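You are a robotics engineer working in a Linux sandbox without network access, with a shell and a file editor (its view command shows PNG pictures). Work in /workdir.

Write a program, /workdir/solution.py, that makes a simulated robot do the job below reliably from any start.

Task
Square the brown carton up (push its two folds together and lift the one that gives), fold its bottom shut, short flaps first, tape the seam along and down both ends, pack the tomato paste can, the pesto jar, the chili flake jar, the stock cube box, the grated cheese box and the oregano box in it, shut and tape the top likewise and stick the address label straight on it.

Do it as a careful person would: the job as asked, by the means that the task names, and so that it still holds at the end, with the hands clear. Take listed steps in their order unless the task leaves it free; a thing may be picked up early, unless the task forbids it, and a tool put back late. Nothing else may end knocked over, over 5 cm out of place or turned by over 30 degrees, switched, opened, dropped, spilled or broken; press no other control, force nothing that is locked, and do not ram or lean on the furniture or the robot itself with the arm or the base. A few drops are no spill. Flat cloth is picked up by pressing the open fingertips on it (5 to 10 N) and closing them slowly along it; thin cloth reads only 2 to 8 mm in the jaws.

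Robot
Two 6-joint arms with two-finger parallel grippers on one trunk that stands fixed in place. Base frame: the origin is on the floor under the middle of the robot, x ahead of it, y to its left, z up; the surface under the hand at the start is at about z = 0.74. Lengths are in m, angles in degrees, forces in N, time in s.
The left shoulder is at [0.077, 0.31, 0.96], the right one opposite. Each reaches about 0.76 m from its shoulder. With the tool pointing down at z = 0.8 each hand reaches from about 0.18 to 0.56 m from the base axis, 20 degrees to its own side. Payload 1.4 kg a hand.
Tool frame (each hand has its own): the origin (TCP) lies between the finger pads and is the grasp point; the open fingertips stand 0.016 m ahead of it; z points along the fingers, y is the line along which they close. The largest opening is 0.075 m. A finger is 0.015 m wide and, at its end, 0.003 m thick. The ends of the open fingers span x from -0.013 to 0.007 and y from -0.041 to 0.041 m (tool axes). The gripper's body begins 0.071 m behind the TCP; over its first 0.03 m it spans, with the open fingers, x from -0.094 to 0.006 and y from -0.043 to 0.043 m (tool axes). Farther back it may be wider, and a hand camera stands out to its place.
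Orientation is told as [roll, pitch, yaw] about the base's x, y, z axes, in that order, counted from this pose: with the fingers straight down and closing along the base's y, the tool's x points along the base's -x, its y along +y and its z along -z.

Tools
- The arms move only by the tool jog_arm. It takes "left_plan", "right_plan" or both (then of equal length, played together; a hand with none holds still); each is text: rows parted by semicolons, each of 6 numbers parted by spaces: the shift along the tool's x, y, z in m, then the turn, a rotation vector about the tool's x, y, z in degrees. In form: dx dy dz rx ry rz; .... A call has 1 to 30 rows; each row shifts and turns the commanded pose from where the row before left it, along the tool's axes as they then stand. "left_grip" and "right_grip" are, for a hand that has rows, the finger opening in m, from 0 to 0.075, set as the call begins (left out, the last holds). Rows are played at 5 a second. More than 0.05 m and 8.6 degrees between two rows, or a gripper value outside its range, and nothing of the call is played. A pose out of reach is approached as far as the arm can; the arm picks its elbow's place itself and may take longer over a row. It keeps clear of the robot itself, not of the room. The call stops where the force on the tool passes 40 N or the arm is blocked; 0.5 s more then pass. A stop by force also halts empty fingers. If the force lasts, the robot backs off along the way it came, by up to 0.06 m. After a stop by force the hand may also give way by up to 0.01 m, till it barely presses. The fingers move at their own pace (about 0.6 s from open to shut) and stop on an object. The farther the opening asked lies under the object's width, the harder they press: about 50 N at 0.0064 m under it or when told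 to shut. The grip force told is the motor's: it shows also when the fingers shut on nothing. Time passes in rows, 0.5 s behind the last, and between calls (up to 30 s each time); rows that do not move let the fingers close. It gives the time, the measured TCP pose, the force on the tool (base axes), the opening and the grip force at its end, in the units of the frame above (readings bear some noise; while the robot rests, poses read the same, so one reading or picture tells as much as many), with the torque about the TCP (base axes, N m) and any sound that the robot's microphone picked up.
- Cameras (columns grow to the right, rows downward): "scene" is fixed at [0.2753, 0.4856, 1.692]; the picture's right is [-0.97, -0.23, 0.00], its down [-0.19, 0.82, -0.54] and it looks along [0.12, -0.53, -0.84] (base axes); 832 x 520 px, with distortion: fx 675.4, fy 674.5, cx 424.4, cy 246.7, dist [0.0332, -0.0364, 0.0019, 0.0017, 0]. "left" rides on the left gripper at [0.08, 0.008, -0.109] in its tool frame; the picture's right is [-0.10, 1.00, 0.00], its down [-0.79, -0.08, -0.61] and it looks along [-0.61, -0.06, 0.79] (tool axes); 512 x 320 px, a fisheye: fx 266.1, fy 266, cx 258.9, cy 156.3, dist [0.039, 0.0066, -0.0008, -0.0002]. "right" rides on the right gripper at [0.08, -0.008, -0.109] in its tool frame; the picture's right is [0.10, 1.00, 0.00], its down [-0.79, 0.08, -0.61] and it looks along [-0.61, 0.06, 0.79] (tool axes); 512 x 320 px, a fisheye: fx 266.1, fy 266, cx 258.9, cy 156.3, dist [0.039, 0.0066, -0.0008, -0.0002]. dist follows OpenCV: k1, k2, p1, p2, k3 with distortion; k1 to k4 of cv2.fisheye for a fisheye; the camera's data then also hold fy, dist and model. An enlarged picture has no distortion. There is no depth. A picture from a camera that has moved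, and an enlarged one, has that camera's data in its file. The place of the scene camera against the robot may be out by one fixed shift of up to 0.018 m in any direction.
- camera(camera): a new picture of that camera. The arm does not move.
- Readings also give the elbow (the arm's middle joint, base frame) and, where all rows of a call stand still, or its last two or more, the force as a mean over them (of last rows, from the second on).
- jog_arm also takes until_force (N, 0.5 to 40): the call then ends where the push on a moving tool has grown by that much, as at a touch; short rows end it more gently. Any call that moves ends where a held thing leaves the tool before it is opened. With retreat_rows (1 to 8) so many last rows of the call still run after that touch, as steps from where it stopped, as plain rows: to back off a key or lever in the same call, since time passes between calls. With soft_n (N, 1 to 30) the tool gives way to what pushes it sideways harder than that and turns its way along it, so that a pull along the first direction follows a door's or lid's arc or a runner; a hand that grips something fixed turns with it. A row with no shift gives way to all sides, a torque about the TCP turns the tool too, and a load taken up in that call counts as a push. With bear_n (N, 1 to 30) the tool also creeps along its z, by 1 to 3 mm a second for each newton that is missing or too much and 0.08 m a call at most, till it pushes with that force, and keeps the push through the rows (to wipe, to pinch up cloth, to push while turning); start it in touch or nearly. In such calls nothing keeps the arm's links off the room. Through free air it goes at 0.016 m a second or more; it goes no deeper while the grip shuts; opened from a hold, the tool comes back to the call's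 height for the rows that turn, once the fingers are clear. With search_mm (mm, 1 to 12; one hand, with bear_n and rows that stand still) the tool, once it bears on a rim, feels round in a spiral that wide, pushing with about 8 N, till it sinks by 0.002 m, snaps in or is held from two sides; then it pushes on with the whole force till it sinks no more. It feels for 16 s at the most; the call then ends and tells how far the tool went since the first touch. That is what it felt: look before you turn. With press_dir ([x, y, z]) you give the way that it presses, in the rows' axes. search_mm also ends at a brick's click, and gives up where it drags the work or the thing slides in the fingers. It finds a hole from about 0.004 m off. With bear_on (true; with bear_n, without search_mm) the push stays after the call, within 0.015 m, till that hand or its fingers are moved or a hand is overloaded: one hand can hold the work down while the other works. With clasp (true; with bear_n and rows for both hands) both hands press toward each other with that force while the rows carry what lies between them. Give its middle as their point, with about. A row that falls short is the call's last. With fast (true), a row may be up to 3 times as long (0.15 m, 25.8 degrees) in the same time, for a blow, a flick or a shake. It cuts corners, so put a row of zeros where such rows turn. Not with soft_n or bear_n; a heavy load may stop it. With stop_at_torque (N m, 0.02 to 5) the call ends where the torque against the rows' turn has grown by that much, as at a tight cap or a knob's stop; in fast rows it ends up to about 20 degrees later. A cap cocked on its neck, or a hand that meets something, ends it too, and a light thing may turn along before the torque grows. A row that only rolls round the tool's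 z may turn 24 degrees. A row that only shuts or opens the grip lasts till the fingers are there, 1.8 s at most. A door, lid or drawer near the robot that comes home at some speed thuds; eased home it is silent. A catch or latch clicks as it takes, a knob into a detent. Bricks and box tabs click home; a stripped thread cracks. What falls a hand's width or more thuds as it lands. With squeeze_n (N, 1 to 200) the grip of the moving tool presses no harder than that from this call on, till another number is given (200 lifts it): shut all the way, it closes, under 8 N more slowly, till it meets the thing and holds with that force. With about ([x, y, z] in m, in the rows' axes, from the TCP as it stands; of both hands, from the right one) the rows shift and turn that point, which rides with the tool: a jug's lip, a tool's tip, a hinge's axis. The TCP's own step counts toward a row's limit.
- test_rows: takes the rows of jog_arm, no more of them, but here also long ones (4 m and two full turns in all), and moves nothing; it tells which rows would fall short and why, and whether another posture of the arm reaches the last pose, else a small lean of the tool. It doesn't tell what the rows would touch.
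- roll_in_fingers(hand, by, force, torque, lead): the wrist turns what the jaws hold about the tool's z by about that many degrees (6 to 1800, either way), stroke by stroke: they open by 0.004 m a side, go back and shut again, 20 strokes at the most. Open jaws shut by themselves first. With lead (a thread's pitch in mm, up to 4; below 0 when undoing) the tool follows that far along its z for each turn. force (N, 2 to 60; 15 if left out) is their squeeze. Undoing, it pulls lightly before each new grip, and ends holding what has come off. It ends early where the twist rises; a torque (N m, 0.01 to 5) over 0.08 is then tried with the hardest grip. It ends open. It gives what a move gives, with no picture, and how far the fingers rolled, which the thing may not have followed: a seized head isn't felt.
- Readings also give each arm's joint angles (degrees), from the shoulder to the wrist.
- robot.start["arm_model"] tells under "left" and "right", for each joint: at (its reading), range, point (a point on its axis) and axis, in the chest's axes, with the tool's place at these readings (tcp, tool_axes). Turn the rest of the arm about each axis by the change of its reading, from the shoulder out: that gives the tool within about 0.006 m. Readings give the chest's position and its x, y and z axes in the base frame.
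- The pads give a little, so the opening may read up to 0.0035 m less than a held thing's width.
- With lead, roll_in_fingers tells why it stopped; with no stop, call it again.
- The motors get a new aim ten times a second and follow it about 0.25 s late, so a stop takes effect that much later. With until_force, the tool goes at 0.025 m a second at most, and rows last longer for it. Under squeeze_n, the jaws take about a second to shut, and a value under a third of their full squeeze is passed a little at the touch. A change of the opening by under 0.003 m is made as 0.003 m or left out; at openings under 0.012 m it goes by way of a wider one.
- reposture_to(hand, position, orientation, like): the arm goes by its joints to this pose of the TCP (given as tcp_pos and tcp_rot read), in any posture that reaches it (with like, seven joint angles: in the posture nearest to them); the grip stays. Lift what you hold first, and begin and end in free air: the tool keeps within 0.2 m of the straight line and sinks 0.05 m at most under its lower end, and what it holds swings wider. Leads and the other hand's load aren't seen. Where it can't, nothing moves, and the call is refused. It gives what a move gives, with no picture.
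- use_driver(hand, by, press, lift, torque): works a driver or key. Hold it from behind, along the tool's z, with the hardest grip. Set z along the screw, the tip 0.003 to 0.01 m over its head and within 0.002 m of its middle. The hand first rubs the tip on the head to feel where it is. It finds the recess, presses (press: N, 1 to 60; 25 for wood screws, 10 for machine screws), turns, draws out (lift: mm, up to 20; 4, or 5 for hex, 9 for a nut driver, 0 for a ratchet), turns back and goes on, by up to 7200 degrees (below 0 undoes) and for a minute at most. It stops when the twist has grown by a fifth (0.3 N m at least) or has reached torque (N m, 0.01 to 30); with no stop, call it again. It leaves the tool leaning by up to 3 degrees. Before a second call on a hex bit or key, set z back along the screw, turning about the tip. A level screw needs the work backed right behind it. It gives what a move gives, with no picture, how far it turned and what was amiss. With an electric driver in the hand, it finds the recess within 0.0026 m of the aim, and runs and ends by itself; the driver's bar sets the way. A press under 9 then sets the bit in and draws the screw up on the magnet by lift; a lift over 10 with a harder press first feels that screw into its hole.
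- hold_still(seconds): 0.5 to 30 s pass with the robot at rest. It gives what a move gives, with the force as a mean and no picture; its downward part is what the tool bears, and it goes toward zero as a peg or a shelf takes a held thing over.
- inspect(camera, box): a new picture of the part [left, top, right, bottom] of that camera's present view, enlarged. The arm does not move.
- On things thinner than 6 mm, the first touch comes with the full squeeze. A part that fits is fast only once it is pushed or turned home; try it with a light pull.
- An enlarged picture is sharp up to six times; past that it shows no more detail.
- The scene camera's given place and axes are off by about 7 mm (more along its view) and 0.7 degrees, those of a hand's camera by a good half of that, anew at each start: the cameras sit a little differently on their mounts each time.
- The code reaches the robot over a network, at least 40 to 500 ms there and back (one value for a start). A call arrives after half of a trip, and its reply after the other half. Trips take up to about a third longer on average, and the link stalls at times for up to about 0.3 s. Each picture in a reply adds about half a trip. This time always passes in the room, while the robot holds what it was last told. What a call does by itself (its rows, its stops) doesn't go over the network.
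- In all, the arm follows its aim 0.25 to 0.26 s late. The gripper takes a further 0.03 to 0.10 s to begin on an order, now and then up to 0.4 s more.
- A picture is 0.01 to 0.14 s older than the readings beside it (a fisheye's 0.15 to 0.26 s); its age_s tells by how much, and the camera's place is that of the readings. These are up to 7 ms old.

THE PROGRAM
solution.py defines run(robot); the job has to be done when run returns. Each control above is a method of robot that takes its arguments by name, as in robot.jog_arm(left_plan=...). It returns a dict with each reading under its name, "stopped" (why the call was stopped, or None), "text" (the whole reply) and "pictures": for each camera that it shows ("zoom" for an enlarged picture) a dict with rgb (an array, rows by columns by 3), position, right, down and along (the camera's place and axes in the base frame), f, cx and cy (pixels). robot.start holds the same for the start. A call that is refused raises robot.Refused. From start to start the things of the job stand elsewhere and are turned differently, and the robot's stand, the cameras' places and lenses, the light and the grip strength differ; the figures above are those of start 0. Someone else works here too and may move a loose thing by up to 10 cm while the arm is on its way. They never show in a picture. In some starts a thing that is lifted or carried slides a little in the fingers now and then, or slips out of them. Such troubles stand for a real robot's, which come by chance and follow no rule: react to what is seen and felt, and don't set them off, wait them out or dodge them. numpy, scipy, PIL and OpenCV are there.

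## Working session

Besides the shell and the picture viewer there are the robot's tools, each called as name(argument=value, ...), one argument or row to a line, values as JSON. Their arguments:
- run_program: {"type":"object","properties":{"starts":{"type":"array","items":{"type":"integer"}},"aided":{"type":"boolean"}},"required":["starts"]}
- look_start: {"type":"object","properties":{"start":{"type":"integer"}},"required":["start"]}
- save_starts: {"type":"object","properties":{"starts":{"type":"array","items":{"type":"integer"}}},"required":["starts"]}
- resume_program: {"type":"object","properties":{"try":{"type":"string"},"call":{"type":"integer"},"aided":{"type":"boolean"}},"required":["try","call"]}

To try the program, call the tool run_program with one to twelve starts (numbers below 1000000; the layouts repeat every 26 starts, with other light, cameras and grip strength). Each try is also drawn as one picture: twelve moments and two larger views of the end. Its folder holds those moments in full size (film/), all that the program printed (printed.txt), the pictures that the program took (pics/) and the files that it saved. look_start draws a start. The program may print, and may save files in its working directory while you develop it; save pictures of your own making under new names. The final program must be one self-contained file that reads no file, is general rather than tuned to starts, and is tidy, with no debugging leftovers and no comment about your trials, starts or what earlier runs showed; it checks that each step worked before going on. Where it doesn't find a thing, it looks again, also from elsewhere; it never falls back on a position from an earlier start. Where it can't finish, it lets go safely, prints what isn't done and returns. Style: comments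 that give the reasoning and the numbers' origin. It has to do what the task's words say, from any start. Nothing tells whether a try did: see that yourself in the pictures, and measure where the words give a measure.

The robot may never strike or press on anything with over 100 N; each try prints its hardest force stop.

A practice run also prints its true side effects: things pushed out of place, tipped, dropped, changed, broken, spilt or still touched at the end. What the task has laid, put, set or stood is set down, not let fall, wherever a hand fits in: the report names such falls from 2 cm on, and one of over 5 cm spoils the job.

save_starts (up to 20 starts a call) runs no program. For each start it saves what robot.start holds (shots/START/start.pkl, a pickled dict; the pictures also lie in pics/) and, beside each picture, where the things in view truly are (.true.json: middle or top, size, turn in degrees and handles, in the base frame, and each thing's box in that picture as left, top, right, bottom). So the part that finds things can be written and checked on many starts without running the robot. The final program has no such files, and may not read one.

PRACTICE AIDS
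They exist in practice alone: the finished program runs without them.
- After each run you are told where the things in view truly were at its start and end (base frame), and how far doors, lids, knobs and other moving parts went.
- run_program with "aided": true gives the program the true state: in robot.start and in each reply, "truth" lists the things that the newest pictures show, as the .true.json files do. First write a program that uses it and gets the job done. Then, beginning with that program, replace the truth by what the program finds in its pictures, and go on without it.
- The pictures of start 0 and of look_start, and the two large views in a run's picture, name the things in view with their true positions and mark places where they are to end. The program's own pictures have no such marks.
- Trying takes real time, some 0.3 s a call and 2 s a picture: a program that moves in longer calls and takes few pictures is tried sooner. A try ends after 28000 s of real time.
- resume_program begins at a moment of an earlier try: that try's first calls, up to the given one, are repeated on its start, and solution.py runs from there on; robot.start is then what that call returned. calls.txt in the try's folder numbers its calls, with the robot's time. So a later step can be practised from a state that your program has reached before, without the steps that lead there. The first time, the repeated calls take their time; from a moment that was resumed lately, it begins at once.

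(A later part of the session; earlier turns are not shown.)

```bash
cd /workdir && ./an.py 119 2>&1 | head -150
```

```text
#110 L6 END t1441 skew 0
#111 L7 END t1392 skew 0
   s11 @408 fingers did not close on tomato paste can 
#113 L9 END t1555 skew 0
#120 L16 END t1356 skew 0
#124 L20 stopped s17 t1227 
   s1 @80 stopped in row 12 (right hand): arm was blocked (hand on something outside); com 
   s16 @590 stopped in row 1 (right hand): force on tool passed its limit at 47 N (readings  
   s17 @735 tape gun is no longer where it was 
   s17 @1204 carton does not stand in any way that was foreseen 
   s17 @1247 stopped in row 16 (right hand): arm was blocked; commanded pose is now measured  
   s17 @1286 carton does not stand in any way that was foreseen 
   s17 @1350 fingertips met no carton 
   ... 4 more; last: s17 @1483 GAVE UP tape top
#126 L22 END t1349 skew 0
#127 L23 stopped s16 t1027 
   s16 <496 thud> 
   s16 @504 carton does not stand in any way that was foreseen x7
   s16 @607 GAVE UP fold long top flaps 
#132 L2 stopped s9 t751 
   s1 @57 stopped in row 3 (right hand): force on tool passed its limit at 41 N (readings  
   s9 @388 fingers did not close on stock cube box 
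   s9 @427 hand finds no room to take stock cube box x6
   s9 @568 GAVE UP pack stock cube box 
#134 L4 END t1433 skew 0
   s9 @333 fingers did not close on stock cube box 
#138 L8 stopped s9 t607 
   s9 @381 arms find no way to do it x7
   s9 @488 GAVE UP pack stock cube box 
```

```bash
cd /workdir && cat src/main.py && ls runs | tail -12 && cat dev.py && cat runs/119_start138/out.txt | tail -40 | cut -c1-220
```

```text
def stages(job):
    """The job in order: each step's name, a check whether it is done, and a try at it.

    The places named (x, y, phi) are the middles of the regions in which the arms reach all that the step needs.
    """
    def rests(turns):
        return lambda: job.carton.turns == turns

    def folded(walls, end, angle):
        return lambda: min(job.carton.angle(wall, end) for wall in walls) > angle

    def lane(x):
        return [(x, job.carton.place[1], 0)]

    def by_the_goods():
        return [(job.table_edge + 0.06, 0.05, 0)]

    return [
        ('find the things', lambda: 'clutter' not in job.things, lambda: survey(job)),
        ('open the carton', lambda: job.carton.shear > 45, lambda: job.do(opening, lane(0.5))),
        ('stand it bottom up', rests(1), lambda: turn_on(job, [(0.42, -0.06, 0)])),
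        ('square it', lambda: abs(job.carton.shear - 90) < 7, lambda: job.do(twist_square, [(0.42, -0.06, 0)])),
        # The short flaps have to spring back to about level, or the long ones would jam on them.
        ('fold the short bottom flaps', folded(SHORT, BOTTOM, 78), lambda: job.do(fold, [(0.42, -0.06, 0)], SHORT, BOTTOM, 147)),
        ('fold the long bottom flaps', folded(LONG, BOTTOM, 42), lambda: job.do(fold, [(0.45, -0.11, 36)], LONG, BOTTOM, 90)),
        ('tape the bottom', lambda: is_sealed(job, BOTTOM), lambda: seal(job, BOTTOM, [(0.47, -0.12, 30), (0.46, -0.11, 10), (0.48, -0.07, 38)])),
        ('lay it on its back', rests(2), lambda: turn_on(job, lane(0.52))),
        ('stand it on its bottom', rests(3), lambda: turn_on(job, by_the_goods())),
        *(('pack the ' + name, lambda name=name: name in job.packed, lambda: pack(job, by_the_goods())) for name in GOODS),
        ('fold the short top flaps', folded(SHORT, TOP, 55), lambda: job.do(fold, [(0.42, -0.06, 22)], SHORT, TOP, 107)),
        ('fold the long top flaps', folded(LONG, TOP, 42), lambda: job.do(close_top, [(0.44, -0.06, 26)])),
        ('tape the top', lambda: is_sealed(job, TOP), lambda: seal(job, TOP, [(0.5, -0.135, 8), (0.535, -0.08, 18)])),
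        ('put the tape gun back', lambda: job.gun_home is None, lambda: return_gun(job)),
        ('stick the label on', lambda: job.label_skew is not None, lambda: label_carton(job, [(0.48, -0.1, 0)]))]


def empty_hands(job):
    """Put what a hand still carries back where it was taken."""
    if job.arms[LEFT].weight:
        name, T = job.taken
        put(job, name, job.things[name], T)
    if job.arms[RIGHT].weight:
        lay_gun_back(job)


def tried(job, action):
    """The action's result, or None after a mishap.  A ValueError comes from a fit that had nothing to go on."""
    try:
        return bool(action())
    except (Trouble, job.bot.robot.Refused, ValueError) as trouble:
        print('Backing off:', trouble)
        if isinstance(trouble, ValueError): print('FAILED', traceback.format_exc()[-400:])  #D
        return None


def accomplish(job, done, attempt):
    """Try a step till it is seen to be done; after a mishap get clear and see how the carton stands."""
    def one_try():
        if outcome is None:
            job.withdraw()
            if 'clutter' not in job.things:
                job.look_at_carton()
            empty_hands(job)
        if done():
            return True
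        attempt()
        return done()

    outcome, job.setbacks = False, []
    for _ in range(7):
        outcome = tried(job, one_try)
        if outcome:
            return True
        if job.carton:
            job.setbacks.append(job.carton.place)
    return False


def run(robot):
    job = Job(robot)
    todo = stages(job)
    while todo and accomplish(job, *todo[0][1:]):
        del todo[0]
    if todo:
        tried(job, job.withdraw)
        tried(job, lambda: empty_hands(job))
    tried(job, lambda: job.park(*HANDS))
    if todo:
        print('Not done:', ', '.join(name for name, _, _ in todo))
    else:
        print('All done; the label lies %.0f degrees off straight.' % job.label_skew)
117_start100
118_start100
119_start110
119_start111
119_start113
119_start120
119_start124
119_start126
119_start127
119_start132
119_start134
119_start138
import sys, os, json, pickle, glob
sys.path.insert(0,'/workdir')
exec(open('/workdir/src/kin.py').read()); exec(open('/workdir/src/cam.py').read())
for _f in ('shape','fit','body','bot','see','find'): exec(open(f'/workdir/src/{_f}.py').read())
from PIL import Image, ImageDraw
from tools_montage import montage
np.set_printoptions(precision=4,suppress=True,linewidth=170)
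def loadview(f):
    d=json.load(open(f[:-4]+'.json')); d['rgb']=np.array(Image.open(f).convert('RGB')); return View(d)
def q6(r,h):
    q=r[h+'_joint angles']; return np.array(q[:2]+q[3:])
def truth0(s):
    T={}
    for c in ('scene','left','right'):
        for t in json.load(open(f'/workdir/shots/{s%26}/pics/000_{c}.true.json'))['things']: T[t['name']]=t
    return T
def last(n=1):
    return sorted(glob.glob('/workdir/runs/*'),key=lambda f:int(os.path.basename(f).split('_')[0]))[-n]

def overlay(V,cam,boxes,scale=1):
    im=cv2.resize(V.rgb,None,fx=scale,fy=scale,interpolation=cv2.INTER_CUBIC).copy()
    o,l,px,n=outline(V,cam,boxes,0.005)
    for p in px: cv2.circle(im,tuple(np.rint((p+0.5)*scale-0.5).astype(int)),1,(0,255,0),-1)
    return im
def sheet(ims,cols,out='/workdir/tmp/m.png'):
    h=max(i.shape[0] for i in ims); w=max(i.shape[1] for i in ims); rows=-(-len(ims)//cols)
    S=np.zeros((rows*h,cols*w,3),np.uint8)
    for k,i in enumerate(ims): S[k//cols*h:k//cols*h+i.shape[0],k%cols*w:k%cols*w+i.shape[1]]=i
    Image.fromarray(S).save(out)
CAL={**pickle.load(open('/workdir/tmp/cal_a.pkl','rb')),**pickle.load(open('/workdir/tmp/cal_b.pkl','rb'))}
def views_of(n):
    d=glob.glob('/workdir/runs/07[89]_start%d'%n)[0]; out={}; arms={}
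    for h in HANDS: A=arms[h]=Arm.__new__(Arm); A.hand=h; A.error,A.mount=CAL[n][h]
    for k,vs in pickle.load(open(d+'/views.pkl','rb')).items():
        out[k]=[]
        for a in vs:
            V=View.__new__(View); V.__dict__.update(a); V.screens=[]; V.smooth=cv2.GaussianBlur(V.rgb.astype(np.float32),(0,0),0.7); out[k].append(V)
            if V.hand:
                V.old=V.T; V.T=arms[V.hand].camera(V.q)
                if k.endswith('zoom'): W=out[k[:-5]][-1]; V.T=W.T@inv(W.old)@V.old
    return out,json.load(open(d+'/truth.json'))
DATA=[n for n in range(25) if n not in (7,23,14,24)]
def kept(run,n):
    f=glob.glob('/workdir/runs/%s*/views_%04d_*.pkl'%(run,n))[0]; vs,T=pickle.load(open(f,'rb')); out=[]
    for a in vs:
        V=View.__new__(View); V.__dict__.update(a); V.screens=[]; V.smooth=cv2.GaussianBlur(V.rgb.astype(np.float32),(0,0),0.7); out.append(V)
    return out,T
def pics(run):
    """call number -> picture file"""
    d=glob.glob('/workdir/runs/%s*'%run)[0]; fs=[f for f in sorted(glob.glob(d+'/pics/*.png'),key=lambda f:int(os.path.basename(f).split('_')[0])) if not os.path.basename(f).startswith('000')]
    calls=[int(l.split()[0]) for l in open(d+'/calls.txt') if l.split()[-1] in ('camera','inspect')]
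    return dict(zip(calls[-len(fs):],fs))
def show(run,calls,cols=3,scale=1):
    P=pics(run); sheet([cv2.resize(np.array(Image.open(P[c]).convert('RGB')),None,fx=scale,fy=scale,interpolation=cv2.INTER_AREA if scale<1 else cv2.INTER_CUBIC) for c in calls],cols)
== 8 stand it on its bottom: call 327 t 607 cpu 57
[chili 49][grated 58][pesto 67][stock 51][tomato 36][oregano 74]334 pack_next (0.375,-0.07,1.54) 0.435
334 slide (0.37,-0.072,0) 0.638
339 felt {-0.00143 -0.0025}
346 LOOK89 122,132 k3 372,-74,6 sh89 90,90,90,90/1,1,1,1 
346 pack_next (0.372,-0.0739,5.45) 0.122
346 slide (0.37,-0.072,0) 0.638
350 felt {-0.000564 -0.0019}
358 LOOK85 102,104 k3 373,-78,6 sh89 90,90,90,90/0,1,1,2 
358 pack_next (0.373,-0.0776,5.95) -0.391
358 slide (0.37,-0.072,-12) 0.57
362 felt {-0.000676 -0.00224}
369 LOOK79 84,84 k3 393,-93,-5 sh89 90,90,90,90/1,2,2,1 
369 pack_next (0.393,-0.0928,-4.8) -4.59
369 slide (0.37,-0.072,12) 0.105
374 felt {-0.00095 -0.00303}
381 LOOK86 124,124 k3 373,-77,14 sh89 90,90,90,90/-0,-2,2,2 
381 pack_next (0.373,-0.0768,13.6) -0.78
Backing off: the arms find no way to do it
392 LOOK89 118 k3 373,-76,13 sh89 90,90,90,90/0,1,1,1 
[chili 51][grated 61][pesto 63][stock 52][tomato 31]400 locate orega 0.33 (0.27,0.315,0.328,0.389)
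[oregano 33]400 pack_next (0.373,-0.0763,13.4) -0.643
Backing off: the arms find no way to do it
410 LOOK86 102 k3 372,-75,13 sh89 90,90,90,90/0,1,1,2 
[chili 57][grated 62][pesto 64][stock 56][tomato 32]418 locate orega 0.697 (0.456,0.45,0.625,0.607)
[oregano 69]418 pack_next (0.372,-0.0749,13.3) -0.357
Backing off: the arms find no way to do it
428 LOOK89 126 k3 372,-76,13 sh89 90,90,90,90/0,1,1,1 
[chili 62][grated 59][pesto 69][stock 49][tomato 35][oregano 73]436 pack_next (0.372,-0.0759,13.2) -0.518
Backing off: the arms find no way to do it
447 LOOK89 115 k3 371,-75,13 sh89 90,90,90,90/0,-0,1,1 
[chili 49][grated 61][pesto 69][stock 56][tomato 43][oregano 46]453 pack_next (0.371,-0.075,13.5) -0.325
Backing off: the arms find no way to do it
463 LOOK88 106 k3 371,-76,14 sh88 90,90,90,90/-0,0,2,3 
[chili 57][grated 57][pesto 66][stock 68][tomato 32][oregano 75]470 pack_next (0.371,-0.0763,13.6) -0.48
Backing off: the arms find no way to do it
482 LOOK89 108 k3 371,-76,14 sh88 90,90,90,90/-0,0,2,3 
[chili 52][grated 60][pesto 66][stock 66][tomato 46][oregano 46]488 pack_next (0.371,-0.0764,13.5) -0.48
Backing off: the arms find no way to do it
GAVE UP pack the stock cube box
```

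```bash
cd /workdir && cat src/pack.py
```

```text
def grip_on(solid, azimuth, lean, offset=0.0, depth=0.005):
    T, half = solid
    R = rot(Z, azimuth)
    return pose(T[:3, 3] + (half[2] - depth) * Z + offset * R[:, 0], R @ rot(Y, lean) @ np.diag([1.0, -1.0, -1.0]))


def grips_on(solid, leans, offset=0.0, every=180, depth=0.005):
    return [grip_on(solid, yaw_of(solid[0]) + a, lean, offset, depth) for a in range(0, 360, every if solid[1][1] else 15) for lean in leans]


def plain_grips(name):
    def grips(solid):
        if rolls(name, solid[1]):
            return grips_on(solid, range(-20, 41, 10), depth=solid[1][2] - 0.004)
        return grips_on(solid, range(-20, 46, 5), 0.004, 90)

    return grips


def grips_to_right(solid):
    """Grips on a lying can or jar, from the side of its lid, with which the hand clears the table both now and upright."""
    return [grip_on(solid, yaw_of(solid[0]) + 180 * (lean < 0), lean, math.copysign(0.014, lean), solid[1][2] - 0.002)
            for lean in (50, 46, 42, -26, -31)]


def slot(carton, name, half, change=(0, 0, 0, 0)):
    """The thing in its slot, and the tool's pose on it."""
    along, across, yaw, lean, offset = GOODS[name][2]
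    Q = rot(Z, carton.place[2] + 90)
    yaw += carton.place[2] + 90 + change[2]
    solid = pose(vec(*carton.place[:2], FLOOR + half[2]) + Q @ vec(along / 1000 + change[0], across / 1000 + change[1], 0), rot(Z, yaw)), half
    return solid, grip_on(solid, yaw, lean + change[3], offset / 1000)


def width_in(solid, T):
    """What the jaws of a tool at T close on."""
    F, half = solid
    return 2 * half[0] if half[1] == 0 else 2 * np.abs(T[:3, 1] @ F[:3, :3]) @ half


def in_the_way(job, name):
    """All that a hand with that thing has to keep clear of, but what it stands on."""
    return TRUNK + job.others(name, 'goods board') + [panel for i, panel in enumerate(job.carton.panels) if i % 3 != 1] + contents(job)


def best_grip(job, name, solid, grips):
    """Cost and pose of the grip that has most room for the open fingers and for the joints; over 1 is too tight."""
    arm, solids = job.arms[LEFT], in_the_way(job, name)
    best = (np.inf, None)

    def effort(T):
        # With under 5 mm to spare on each side, a finger may come down on the thing and tip it.
        return strain(arm, T) + strain(arm, shifted(T, 0.02 * Z)) + math.exp((width_in(solid, T) - 0.068) / 0.003)

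    for cost, T in sorted(((effort(T), T) for T in grips), key=first):
        if cost < best[0]:
            best = min(best, (cost + crowding(arm_balls(LEFT, T, gap_for(job, solid, T)), solids), T), key=first)
    return best


def gap_for(job, solid, T):
    return min(OPEN, width_in(solid, T) + (0.012 if in_carton(job, solid[0]) else 0.022))


def take(job, name, T):
    """Grip a thing with the tool at T and lift it, unless a last look shows that it has been moved."""
    bot, arm, solid, solids = job.bot, job.arms[LEFT], job.things[name], in_the_way(job, name)
    width, gap, deep = width_in(solid, T), gap_for(job, solid, T), in_carton(job, solid[0])
    # Coming along its fingers, the hand has the thing in full view.
    down = way_up(arm, T, gap, None, solids + [TABLE_TOP], 0.2 if deep else 0.07, 0 if deep else 0.8)[::-1]
    bot.travel({LEFT: down[0]}, job.everything() + contents(job), {LEFT: gap}, rest=2)
    seen = glance([bot.picture(LEFT)], name, solid, 0.007)
    if seen is None:
        job.doubt(name, solid[0])
    else:
        down = [shifted(F, (seen - solid[0])[:3, 3] / 2) for F in down]
    bot.move({LEFT: down[:-4]})
    bot.steer({LEFT: [Key(F) for F in down[-4:]]})
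    bot.move({LEFT: [arm.goal]}, {LEFT: 0.0}, rest=5, squeeze_n=25)
    trace('note', job, 'grip', 1000 * (arm.gap - width), 1000 * arm.miss())  #D
    if not arm.holds(width):
        bot.move({LEFT: [arm.goal]}, {LEFT: gap}, rest=4)
        bot.move({LEFT: down[::-1]})
        raise Trouble('the fingers did not close on the %s' % name)
    arm.load, arm.weight = carried(skin(solid), inv(T)), (1.0, apply(inv(T), solid[0][:3, 3]))
    job.taken, job.fall = (name, T), None
    bot.move({LEFT: way_up(arm, down[-1], width, arm.load, solids + [TABLE_TOP], 0.2 if deep else 0.09)[1:]})


def put(job, name, solid, T, check=None):
    """Lower the held thing into that place, let go and come up again; `check` may call it off over the place."""
    bot, arm, width, solids = job.bot, job.arms[LEFT], width_in(solid, T), in_the_way(job, name)
    rise = 0.2 if in_carton(job, solid[0]) else 0.07
    down = way_up(arm, T, width, arm.load, solids, rise)[::-1]
    up = way_up(arm, T, width + 0.007, None, solids + [solid], rise)
    bot.travel({LEFT: down[0]}, job.around(name) + job.carton.panels + contents(job), rest=2)
    if check and not check():
        return False
    bot.move({LEFT: down[:-4]})
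    bot.steer({LEFT: [Key(F) for F in down[-5:]]})
    if not arm.holds(width):
        raise Trouble('the %s has left the fingers' % name)
    trace('note', job, 'put', 1000 * (arm.gap - width), 1000 * arm.miss())  #D
    arm.load = arm.weight = job.taken = None
    job.things[name] = solid
    bot.move({LEFT: [arm.goal]}, {LEFT: width + 0.007}, rest=3)
    bot.move({LEFT: up[1:]})
    return True


def restage(job, name, grips, wanted, room=0.025):
    """Move a thing by one of the grips to where, and turned so that, the hand can take it with one of the wanted ones."""
    solid, others, upright = job.things[name], job.others(name, 'goods board') + job.carton.panels, grips is grips_to_right
    cost, T = best_grip(job, name, solid, grips(solid))
    half, held = half_of(name) if upright else solid[1], pose(NO_SHIFT, rot(Y, -90 * upright)) @ inv(solid[0]) @ T
    # The table ends about 0.35 m to the left of the board's middle: keep 0.1 m short of that.
    spots = itertools.product(job.table_edge + np.arange(0.05, 0.31, 0.025), np.arange(0.0, job.things['goods board'][0][1, 3] + 0.25, 0.025))
    best = (np.inf,)
    for x, y in sorted(spots, key=lambda spot: math.dist(spot, solid[0][:2, 3])):
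        for turn in sorted(range(-150, 181, 30), key=abs):
            there = resting(job, pose((x, y, 0), rot(Z, turn) @ solid[0][:3, :3]), half)
            inside = inside_of(job.things['goods board'], skin(there))
            if (inside.min() > -0.004 or inside.max() < -0.01) and clearance(skin(there), others) > room and not in_carton(job, there[0]):
                total = best_grip(job, name, there, [there[0] @ held])[0] + abs(turn) / 900
                if total < best[0]:
                    best = min(best, (total + best_grip(job, name, there, wanted(there))[0], there), key=first)
        if best[0] < 0.4:
            break
    trace('note', job, 'restage', name, cost, best[0])  #D
    if max(cost, best[0]) > 2:
        raise Trouble('the hand finds no room to take the %s' % name)
    take(job, name, T)
    put(job, name, best[1], best[1][0] @ held)


def grip_cost(job, name, grips=None):
    """The cost of the best of those grips, or of any plain one, as the thing now rests."""
    return best_grip(job, name, job.things[name], (grips or plain_grips(name))(job.things[name]))[0]


def make_ready(job, name, wanted):
    """Have the thing stand upright where the hand can take it with one of the wanted grips."""
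    if min(grip_cost(job, name, wanted), grip_cost(job, name)) > 1.5:
        gap, other = min((clearance(skin(job.things[name]), [job.things[n]]) if n in job.things else 1, n) for n in GOODS if n != name)
        if gap < 0.05:
            restage(job, other, plain_grips(other), plain_grips(other), 0.07)
    if rolls(name, job.things[name][1]):
        if grip_cost(job, name, grips_to_right) > 1.0:
            restage(job, name, plain_grips(name), grips_to_right)
        restage(job, name, grips_to_right, wanted)
    if grip_cost(job, name, wanted) > 1.0:
        restage(job, name, plain_grips(name), wanted)


def free_slot(job, name, half):
    """How to change the thing's slot so that the hand has most room there; by much only if something fell into it."""
    arm, carton, solids = job.arms[LEFT], job.carton, in_the_way(job, name)
    later = [slot(carton, other, half_of(other))[0] for other in GOODS if other != name and other not in job.packed]

    def cost(change):
        there, T = slot(carton, name, half, change)
        return (crowding(arm_balls(LEFT, T, width_in(there, T) + 0.006, carried(skin(there), inv(T))), solids) + strain(arm, T)
                + sum(min(crowding(skin(there), [other]), 2) for other in later))

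    def bettered(start):
        return start + least(lambda step: cost(start + step), (0.004, 0.004, 5, 4))

    change = bettered(np.zeros(4))
    trace('note', job, 'slot', cost(change))  #D
    if cost(change) > 4:
        along, across, yaw, lean, _ = GOODS[name][2]
        tries = CHANCE.uniform(-1, 1, (1500, 4)) * (0.09, 0.055, 35, 35) - (along / 1000, across / 1000, yaw, lean)
        change = min([change] + [bettered(bettered(start)) for start in sorted(tries, key=cost)[:6]], key=cost)
        trace('note', job, 'other slot', cost(change), change)  #D
    return change


def pack_next(job, carton):
    """Pack the next of the goods.  The carton has to stand where the left hand reaches all slots still empty."""
    bot, todo = job.bot, [name for name in GOODS if name not in job.packed]
    yield min(job.arms[LEFT].margin(shifted(slot(carton, name, half_of(name))[1], h * Z)) for name in todo for h in (0, 0.045)) / 5
    yield
    name = todo[0]
    half = half_of(name) if half_of(name)[1] == 0 else job.things[name][1]

    def wanted(solid):
        return grips_on(solid, [GOODS[name][2][3] + change[3]], GOODS[name][2][4] / 1000)

    def still_there():
        views = [bot.picture(LEFT)]
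        _, share, seen = fit_carton(views, job.carton, 0.01, 1.0)
        trace('over', job, views, share, seen)  #D
        return share > 0.45 and np.linalg.norm(seen.middle - job.carton.middle) < 0.012 and abs(seen.place[2] - job.carton.place[2]) < 3

    job.park(RIGHT)
    # What has fallen into the carton is taken up again and set down properly, unless no hand fits in there.
    if not in_carton(job, job.things[name][0]) or grip_cost(job, name) <= 2:
        change = free_slot(job, name, half)
        make_ready(job, name, wanted)
        take(job, name, best_grip(job, name, job.things[name], wanted(job.things[name]))[1])
        if not put(job, name, *slot(job.carton, name, half, change), still_there):
            job.look_at_carton()
            job.park(RIGHT)
            put(job, name, *slot(job.carton, name, half, change))
    there = job.things[name]
    seen = glance(job.look(LEFT, skin(there)[2::3, :3], distance=0.3), name, there, 0.02)
    job.packed[name] = inv(job.carton.T) @ (there[0] if seen is None else seen), there[1]
    del job.things[name]
    job.taken = job.fall = None


def pack(job, liked):
    if not job.goods_seen:
        look_at_goods(job)
    job.goods_seen = False
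    job.do(pack_next, liked)
    job.goods_seen = True
```

```bash
cd /workdir && cat src/job.py && cat src/plan.py
```

```text
TRUNK = [box((0.02, 0, 0.83), (0.25, 0.8, 0.05)), box((0.0, 0, 1.3), (0.06, 0.06, 0.9))]     # shelf and mast
TABLE_TOP = box((0.6, 0, TABLE - 0.02), (0.9, 2.0, 0.04))
BOARD_TOP = TABLE + 0.009           # of the two wooden boards that the goods and the tape gun lie on
PLACE_SCALE = vec(1, 0.7, 0.003)    # how much x, y and a degree of turn count when places are compared
AMPLE = 0.55                        # a merit with which a step is carried out as the carton stands


def rate(step, floor=-np.inf):
    """Let a step plan, and return its least merit (1 is ample, under 0 fails).

    A step is a generator: it yields merits while it plans, then None, and then moves the arms.
    """
    worst = 2.0
    for merit in step:
        if merit is None or min(worst, merit) <= floor:
            return worst if merit is None else min(worst, merit)
        worst = min(worst, merit)
    return worst


def perform(step):
    for _ in step:
        pass


def best_of(steps, count=14):
    """Of (label, step) in the order of liking, the first with ample merit or else the best: merit, label, step."""
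    best = (0.0, None, None)
    for label, step in itertools.islice(steps, count):
        merit = rate(step, best[0] + 0.05 * bool(best[0]))
        if merit > best[0] + 0.05 * bool(best[0]):
            best = (merit, label, step)
        if merit > AMPLE:
            break
    return best


def area(low, high, height):
    return np.array([(x, y, height) for x in np.linspace(low[0], high[0], 8) for y in np.linspace(low[1], high[1], 8)])


def wall_at(y):
    """The room's wall at the table's right end."""
    return box((0.5, y - 0.1, 1.1), (1.6, 0.2, 1.0))


class Job:
    """What is known of the table, and the ways to look at it."""

    def __init__(self, robot):
        self.bot = Bot(robot)
        self.arms = self.bot.arms
        self.carton = self.gun = self.gun_home = self.label = self.label_skew = self.table_edge = None
        self.gun_grip = None        # the tool's pose in the gun's frame
        self.packed = {}            # name: solid, in the carton's frame
        self.taken = None           # name of the one in the left hand, and the tool's pose where it was gripped
        self.fall = None            # over which place of the table a thing has left the fingers
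        self.doubted = {}           # name: where a last look before gripping did not show it
        self.setbacks = []          # where the carton stood, or was slid to, each time that the present step got no further
        self.goods_seen = False     # whether nothing has gone amiss since the last look at the goods
        # Solids of all else around.  Till they are found, keep over 0.1 m and short of the instruction card.
        self.things = {'clutter': box((0.6, 0, TABLE + 0.05), (0.9, 2.0, 0.1)), 'card': box((0.82, 0, 0.95), (0.4, 1.2, 0.4)),
                       'wall': wall_at(-0.66)}

    def around(self, *but):
        """All that the arms must keep clear of, except the carton and the things named."""
        return TRUNK + [TABLE_TOP] + self.others(*but)

    def others(self, *but):
        return [solid for name, solid in self.things.items() if name not in but]

    def everything(self):
        return self.around() + (self.carton.panels if self.carton else [])

    def travel(self, goals, grips=None, rest=0):
        self.bot.travel(goals, self.everything(), grips, rest=rest)

    def park(self, *hands):
        if hands:
            self.travel({h: parked(h) for h in hands})

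    def withdraw(self):
        """Out of whatever the hands have run into: ease off, draw back along the fingers and upward, and park."""
        for hand, arm in self.arms.items():
            if arm.weight:
                self.bot.play({hand: [arm.aim] * 8}, {hand: 0.0})
                if arm.gap < 0.008:
                    arm.load = arm.weight = None
                    self.fall = arm.goal.T[:2, 3]
            for back in (0.0, 0.015, 0.025, 0.04):
                # Fingers that are shut on a flap would drag the carton along.
                grip = {hand: 0.02} if arm.load is None and arm.grip == 0 and arm.gap > 0.0015 else None
                try:
                    self.bot.move({hand: [eased(arm.goal, back * unit(Z - 1.2 * arm.goal.T[:3, 2]))]}, grip, step=0.01, rest=2)
                except Trouble:
                    continue
        self.park(*HANDS)

    def room(self, carton, frames=None):
        """Merit of the carton's place, or of its poses on a way: 15 mm from other things is ample."""
        edges = np.vstack([apply(F, half * (a, 0, b)) for F, half in carton.panels for a in np.linspace(-1, 1, 9) for b in (-1, 0, 1)])
        balls = np.column_stack([apply(inv(carton.T), edges), np.full(len(edges), BOARD / 2)])
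        return min(clearance(carried(balls, T), self.others() + [SHELF]) for T in frames or [carton.T]) / 0.015

    def footing(self, carton):
        """Merit of its stand on the table.  A corner may overhang, the more the broader the carton stands."""
        walls = np.vstack([apply(F, half * CORNERS) for F, half in carton.panels[::3]])
        return (walls[:, 0].min() - self.table_edge + (0.005, 0.025, 0.005, 0.05)[carton.turns]) / 0.015

    def look(self, hand, points, count=1, direction=-Z, distance=0.3, earlier=()):
        """Pictures from `count` places that between them show the points, above all those not yet well seen."""
        arm, views = self.arms[hand], []
        for _ in range(count):
            wanted = np.ones(len(points))
            for view in [*earlier, *views]:
                near = np.linalg.norm(points - view.T[:3, 3], axis=1) < 1.4 * distance
                wanted *= np.where(near & view.shows(points), 0.3, 1)
            aside = 0.3 * rot(Z, 137 * (len(earlier) + len(views))) @ X * bool(earlier or views)
            self.travel({hand: vantage(arm, points, wanted, unit(direction) + aside, distance, self.everything(),
                                       self.arms[OTHER[hand]].balls())}, {hand: OPEN}, rest=2)
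            views.append(self.bot.picture(hand))
            views[-1].screens = self.carton.panels if self.carton else []
        return views

    def search(self, hand, name, views, points, finder, enough):
        """What the finder finds in the views; if it is not clearly there, look from elsewhere and add to them."""
        for more in (0, 1, 1, 2):
            views += self.look(hand, points, more, earlier=views)
            score, found = finder()
            if isinstance(found, np.ndarray): trace('found', self, name, score, found)  #D
            if score > enough:
                return found
        raise Trouble('the %s is not to be seen' % name)

    def seek(self, hand, name, views, parts, low, high, angles=(0,), enough=0.3):
        return self.search(hand, name, views, area(low, high, parts[0][0][0][2, 3]),
                           lambda: find(views, parts, low, high, angles, cell=0.003), enough)

    def doubt(self, name, T):
        """A last look has not shown the thing at T: give up, unless it has been found there again since it last did not."""
        before, self.doubted[name] = self.doubted.get(name), T[:3, 3]
        if before is None or np.linalg.norm(before - T[:3, 3]) > 0.008:
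            raise Trouble('the %s is no longer where it was' % name)

    def look_at_carton(self, *guesses):
        """See with the empty hands how the carton stands, in one of the ways guessed; the first is the likeliest."""
        guesses, views, hands = guesses or [self.carton], [], [h for h in HANDS if self.arms[h].load is None]
        # Where a hand stands, the carton is not.
        both = np.vstack([arm.balls() for arm in self.arms.values()])
        obstacles = self.around() + [panel for guess in guesses for panel in guess.panels if clearance(both, [panel]) > 0]
        points = np.vstack([guess.corners for guess in guesses])
        self.park(*(h for h in HANDS if h not in hands))
        for ahead, distance, enough in ((0.35, 0.38, 0.72), (0.9, 0.44, 0.66), (0.0, 0.32, 0.55)):
            goals, avoid = {}, np.array([(*guesses[0].middle[:2], z, 0.01) for z in (0.95, 1.0, 1.05, 1.1, 1.15)])
            avoid = np.vstack([avoid] + [self.arms[h].balls() for h in HANDS if h not in hands])
            for hand in hands:
                goals[hand] = vantage(self.arms[hand], points, np.ones(len(points)), (ahead, -0.8 * SIDE[hand], -1), distance, obstacles, avoid)
                avoid = np.vstack([avoid, self.arms[hand].balls(goals[hand], OPEN)])
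            self.bot.travel(goals, obstacles, {h: OPEN for h in hands}, rest=2)
            views += [self.bot.picture(hand) for hand in hands]
            fits = [fit_carton(views, guess) for guess in guesses]
            _, share, carton = max(fits, key=lambda fit: fit[0] + 10 * (fit is fits[0]))
            trace('carton', self, fits, views)  #D
            if share > enough and len(views) > 1:
                self.carton = carton
                return
        raise Trouble('the carton does not stand in any way that was foreseen')

    def places(self, liked, turns=0):
        """The carton at places that have room for it, the nearest to one of the liked ones first."""
        grid = np.array(list(itertools.product(np.arange(self.table_edge + 0.05, 0.61, 0.02), np.arange(-0.24, 0.13, 0.03), range(-24, 43, 6))))
        cost = cdist(grid * PLACE_SCALE, np.array(liked) * PLACE_SCALE).min(1) + 0.15 * np.linalg.norm((grid - self.carton.place) * PLACE_SCALE, axis=1)
        offered = np.zeros((0, 3))
        for place in grid[np.argsort(cost)]:
            # Near neighbours of a place that did not do are skipped, or the search would get nowhere.
            if cdist([place * PLACE_SCALE], offered).min(initial=1) > 0.012 + 0.002 * len(offered):
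                carton = max((self.carton.at(place + y * Y, turns) for y in (0, 0.012, -0.012)), key=lambda c: min(self.room(c), 1))
                if self.footing(carton) > AMPLE and self.room(carton) > AMPLE:
                    offered = np.vstack([offered, place * PLACE_SCALE])
                    yield carton

    def expect(self, step, *outcomes):
        """Carry out a planned step, and then see which of the outcomes it had."""
        try:
            perform(step)
            self.carton = outcomes[0]
        except Trouble as trouble:
            print('Backing off:', trouble)
            self.withdraw()
            outcomes = outcomes[::-1]
        self.look_at_carton(*outcomes)

    def balked(self, carton):
        """Whether the present step has failed twice with the carton standing so."""
        return sum(np.linalg.norm((place - carton.place) * PLACE_SCALE) < 0.025 for place in self.setbacks) > 1

    def do(self, step, liked, *arguments):
        """Carry out a step.  If the arms cannot where the carton stands, slide it first to where they can."""
        def by_way_of(there):
            yield from itertools.takewhile(lambda merit: merit is not None, step(self, there, *arguments))
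            yield from slide(self, self.carton, there)

        enough, there = AMPLE, None
        for moves in range(5):
            plan = step(self, self.carton, *arguments)
            here = min(rate(plan, 0.0), 0.1 if self.balked(self.carton) else 2)
            trace('note', self, step.__name__, self.carton.place, here)  #D
            if here > enough or moves == 4:
                break
            if there:
                self.setbacks.append(there.place)
            merit, there, move = best_of(((carton, by_way_of(carton)) for carton in self.places(liked) if not self.balked(carton)),
                                         14 * min(1 + len(self.setbacks), 5))
            if there is None or merit < here + 0.15 and here > 0:
                break
            trace('note', self, 'slide', there.place, merit)  #D
            self.expect(move, there, self.carton)
            if np.linalg.norm((there.place - self.carton.place) * PLACE_SCALE) < 0.025:
                enough = 0.25
        if here <= 0:
            raise Trouble('the arms find no way to do it')
        perform(plan)


class Touch:
    """One moment of a fingertip's push: where, which way, the force, and how the things stand then."""

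    def __init__(self, point, push, force, boxes, turn=np.eye(3)):
        self.point, self.push, self.force = np.asarray(point, float), unit(push), np.asarray(force, float)
        self.boxes, self.turn, self.avoid = boxes, turn, None


TIP_CORNERS = vec([0.007, 0.003, 0.016], [0.007, -0.003, 0.016], [-0.005, 0.003, 0.016], [-0.005, -0.003, 0.016])
# The corners of the rail plate, the back of the motor and the camera.
OUTERMOST = np.array([(x, y, -0.067, 0.013) for x in (-0.083, -0.005) for y in (-0.03, 0.03)] + [PALM[34], PALM[-1]])


def key_at(point, R, at, force=NO_FORCE, firm=NO_FORCE):
    return Key(pose(point - R @ at, R), force, at, firm)


def fingertip_keys(arm, touches, obstacles, follow=(0.0,), slant=(0, 90), near=0.012, firm=NO_FORCE):
    """Keys for the shut fingertips along the touches, and how good they are (1 is ample, under 0 fails).

    The hand may turn by a share (one of `follow`) of what the touched thing turns.  Of all orientations
    the one is taken that keeps farthest from joint limits, obstacles and the rest of the touched thing.
    """
    probes = [touches[i] for i in sorted(set(np.rint(np.linspace(0, len(touches) - 1, 6)).astype(int)))]
    turns = {(t, share): from_rotvec(share * rotvec(t.turn)) for t in touches for share in follow}

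    def keys(R, share, some):
        frames = [turns[t, share] @ R for t in some]
        at = TIP_CORNERS[np.argmax(TIP_CORNERS @ sum(F.T @ t.push for F, t in zip(frames, some)))]
        return [key_at(t.point, F, at, t.force, firm) for F, t in zip(frames, some)]

    def posture(T, touch):
        angle = np.degrees(np.arccos(np.minimum(T[..., :3, 2] @ touch.push, 1)))
        return np.min([joint_margin(inverse(arm.hand, T)) / 14, 1 + (angle - slant[0]) / 10, 1 + (slant[1] - angle) / 20], 0)

    def fit(balls, touch):
        """The hand has to fit in a cone that stands on the contact, with a fifth of the distance to spare."""
        away = np.linalg.norm(balls[:, :3] - touch.point, axis=1)
        spare = np.where(away > near, distances(balls, touch.boxes) / np.minimum(away + 1e-9, 0.1) / 0.2, 2)
        return np.minimum(spare, (distances(balls, obstacles) - 0.004) / 0.02)

    def merit(R, share, floor):
        worst = 2.0
        for key, touch in zip(keys(R, share, probes), probes):
            balls = arm.balls(key.T, 0.0)
            worst = min(worst, posture(key.T, touch), fit(balls[len(LINKS):], touch).min(),
                        clearance(balls[:len(LINKS)], touch.boxes + obstacles) / 0.03,
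                        2.0 if touch.avoid is None else (apart(balls, touch.avoid) - 0.012) / 0.02)
            if worst <= floor:
                return worst
            worst = min(worst, arm.margin(key) / 10)
            if touch in (touches[0], touches[-1]):
                worst = min(worst, arm.margin(eased(key, -0.02 * touch.push)) / 5)      # on the way there and back
        return worst

    # All orientations are first sifted at once by the joints and by the hand's outermost points.
    pool = ORIENTATIONS[ORIENTATIONS[:, :, 2] @ probes[len(probes) // 2].push > 0.1]
    shares = np.arange(len(pool)) % len(follow)
    bound = np.full(len(pool), 2.0)
    for touch in probes:
        live = np.nonzero(bound > -0.5)[0]
        R = np.array([turns[touch, share] for share in follow])[shares[live]] @ pool[live]
        T = poses(touch.point - R @ TIP, R)
        bound[live] = np.minimum(bound[live], posture(T, touch))
        T, live = T[bound[live] > -0.5], live[bound[live] > -0.5]
        places = (OUTERMOST[:, :3] @ T[:, :3, :3].transpose(0, 2, 1) + T[:, None, :3, 3]).reshape(-1, 3)
        balls = np.column_stack([places, np.tile(OUTERMOST[:, 3], len(live))])
        bound[live] = np.minimum(bound[live], fit(balls, touch).reshape(-1, len(OUTERMOST)).min(1))
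    best = (-1.0, pool[0], follow[0])
    for i in np.argsort(-bound)[:400]:
        if bound[i] > best[0]:
            best = max(best, (merit(pool[i], follow[shares[i]], best[0]), pool[i], follow[shares[i]]), key=first)
    for spread in np.linspace(9, 1.5, 70 if best[0] > -0.6 else 0):
        R = from_rotvec(CHANCE.normal(size=3) * spread) @ best[1]
        best = max(best, (merit(R, best[2], best[0]), R, best[2]), key=first)
    return keys(*best[1:], touches), best[0]


def eased(key, shift=NO_FORCE):
    """The key without its force, and shifted."""
    return Key(shifted(key.T, shift), NO_FORCE, key.at)


def crowding(balls, solids):
    """Grows steeply as the balls near any of the solids: by 1 for each that they touch."""
    return np.exp(-np.maximum(gaps(balls, solids).min(1), -0.03) / 0.006).sum()


def strain(arm, T):
    """Likewise for the joint limits."""
    return 2 * math.exp(-max(arm.margin(T), -30) / 4)


def least(cost, limits):
    """The step within the limits (either way) that costs least."""
    limits = np.asarray(limits, float)
    return limits * minimize(lambda u: math.log(cost(u * limits) + 0.01 * (1 + u @ u)), np.zeros(len(limits)), method='L-BFGS-B',
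                             bounds=[(-1, 1)] * len(limits), options={'maxiter': 6, 'maxls': 4, 'ftol': 0.003, 'eps': 0.02}).x


def way_up(arm, T, gap, load, solids, rise, slant=0.0):
    """Poses from T upward, 0.02 m apart, each swerving and turning a little to where there is most room.

    With a slant of 1 the way leads back along the fingers.
    """
    way, drift = [T], -0.02 * slant * T[:2, 2] / max(-T[2, 2], 0.7)
    while way[-1][2, 3] < T[2, 3] + rise:
        def step(x):
            return pose(way[-1][:3, 3] + (*(x[:2] + drift), 0.02), from_rotvec(x[2:]) @ way[-1][:3, :3])

        way.append(step(least(lambda x: crowding(arm_balls(arm.hand, step(x), gap, load), solids) + strain(arm, step(x)),
                              (0.01, 0.01, 6, 6, 6))))
    return way
```

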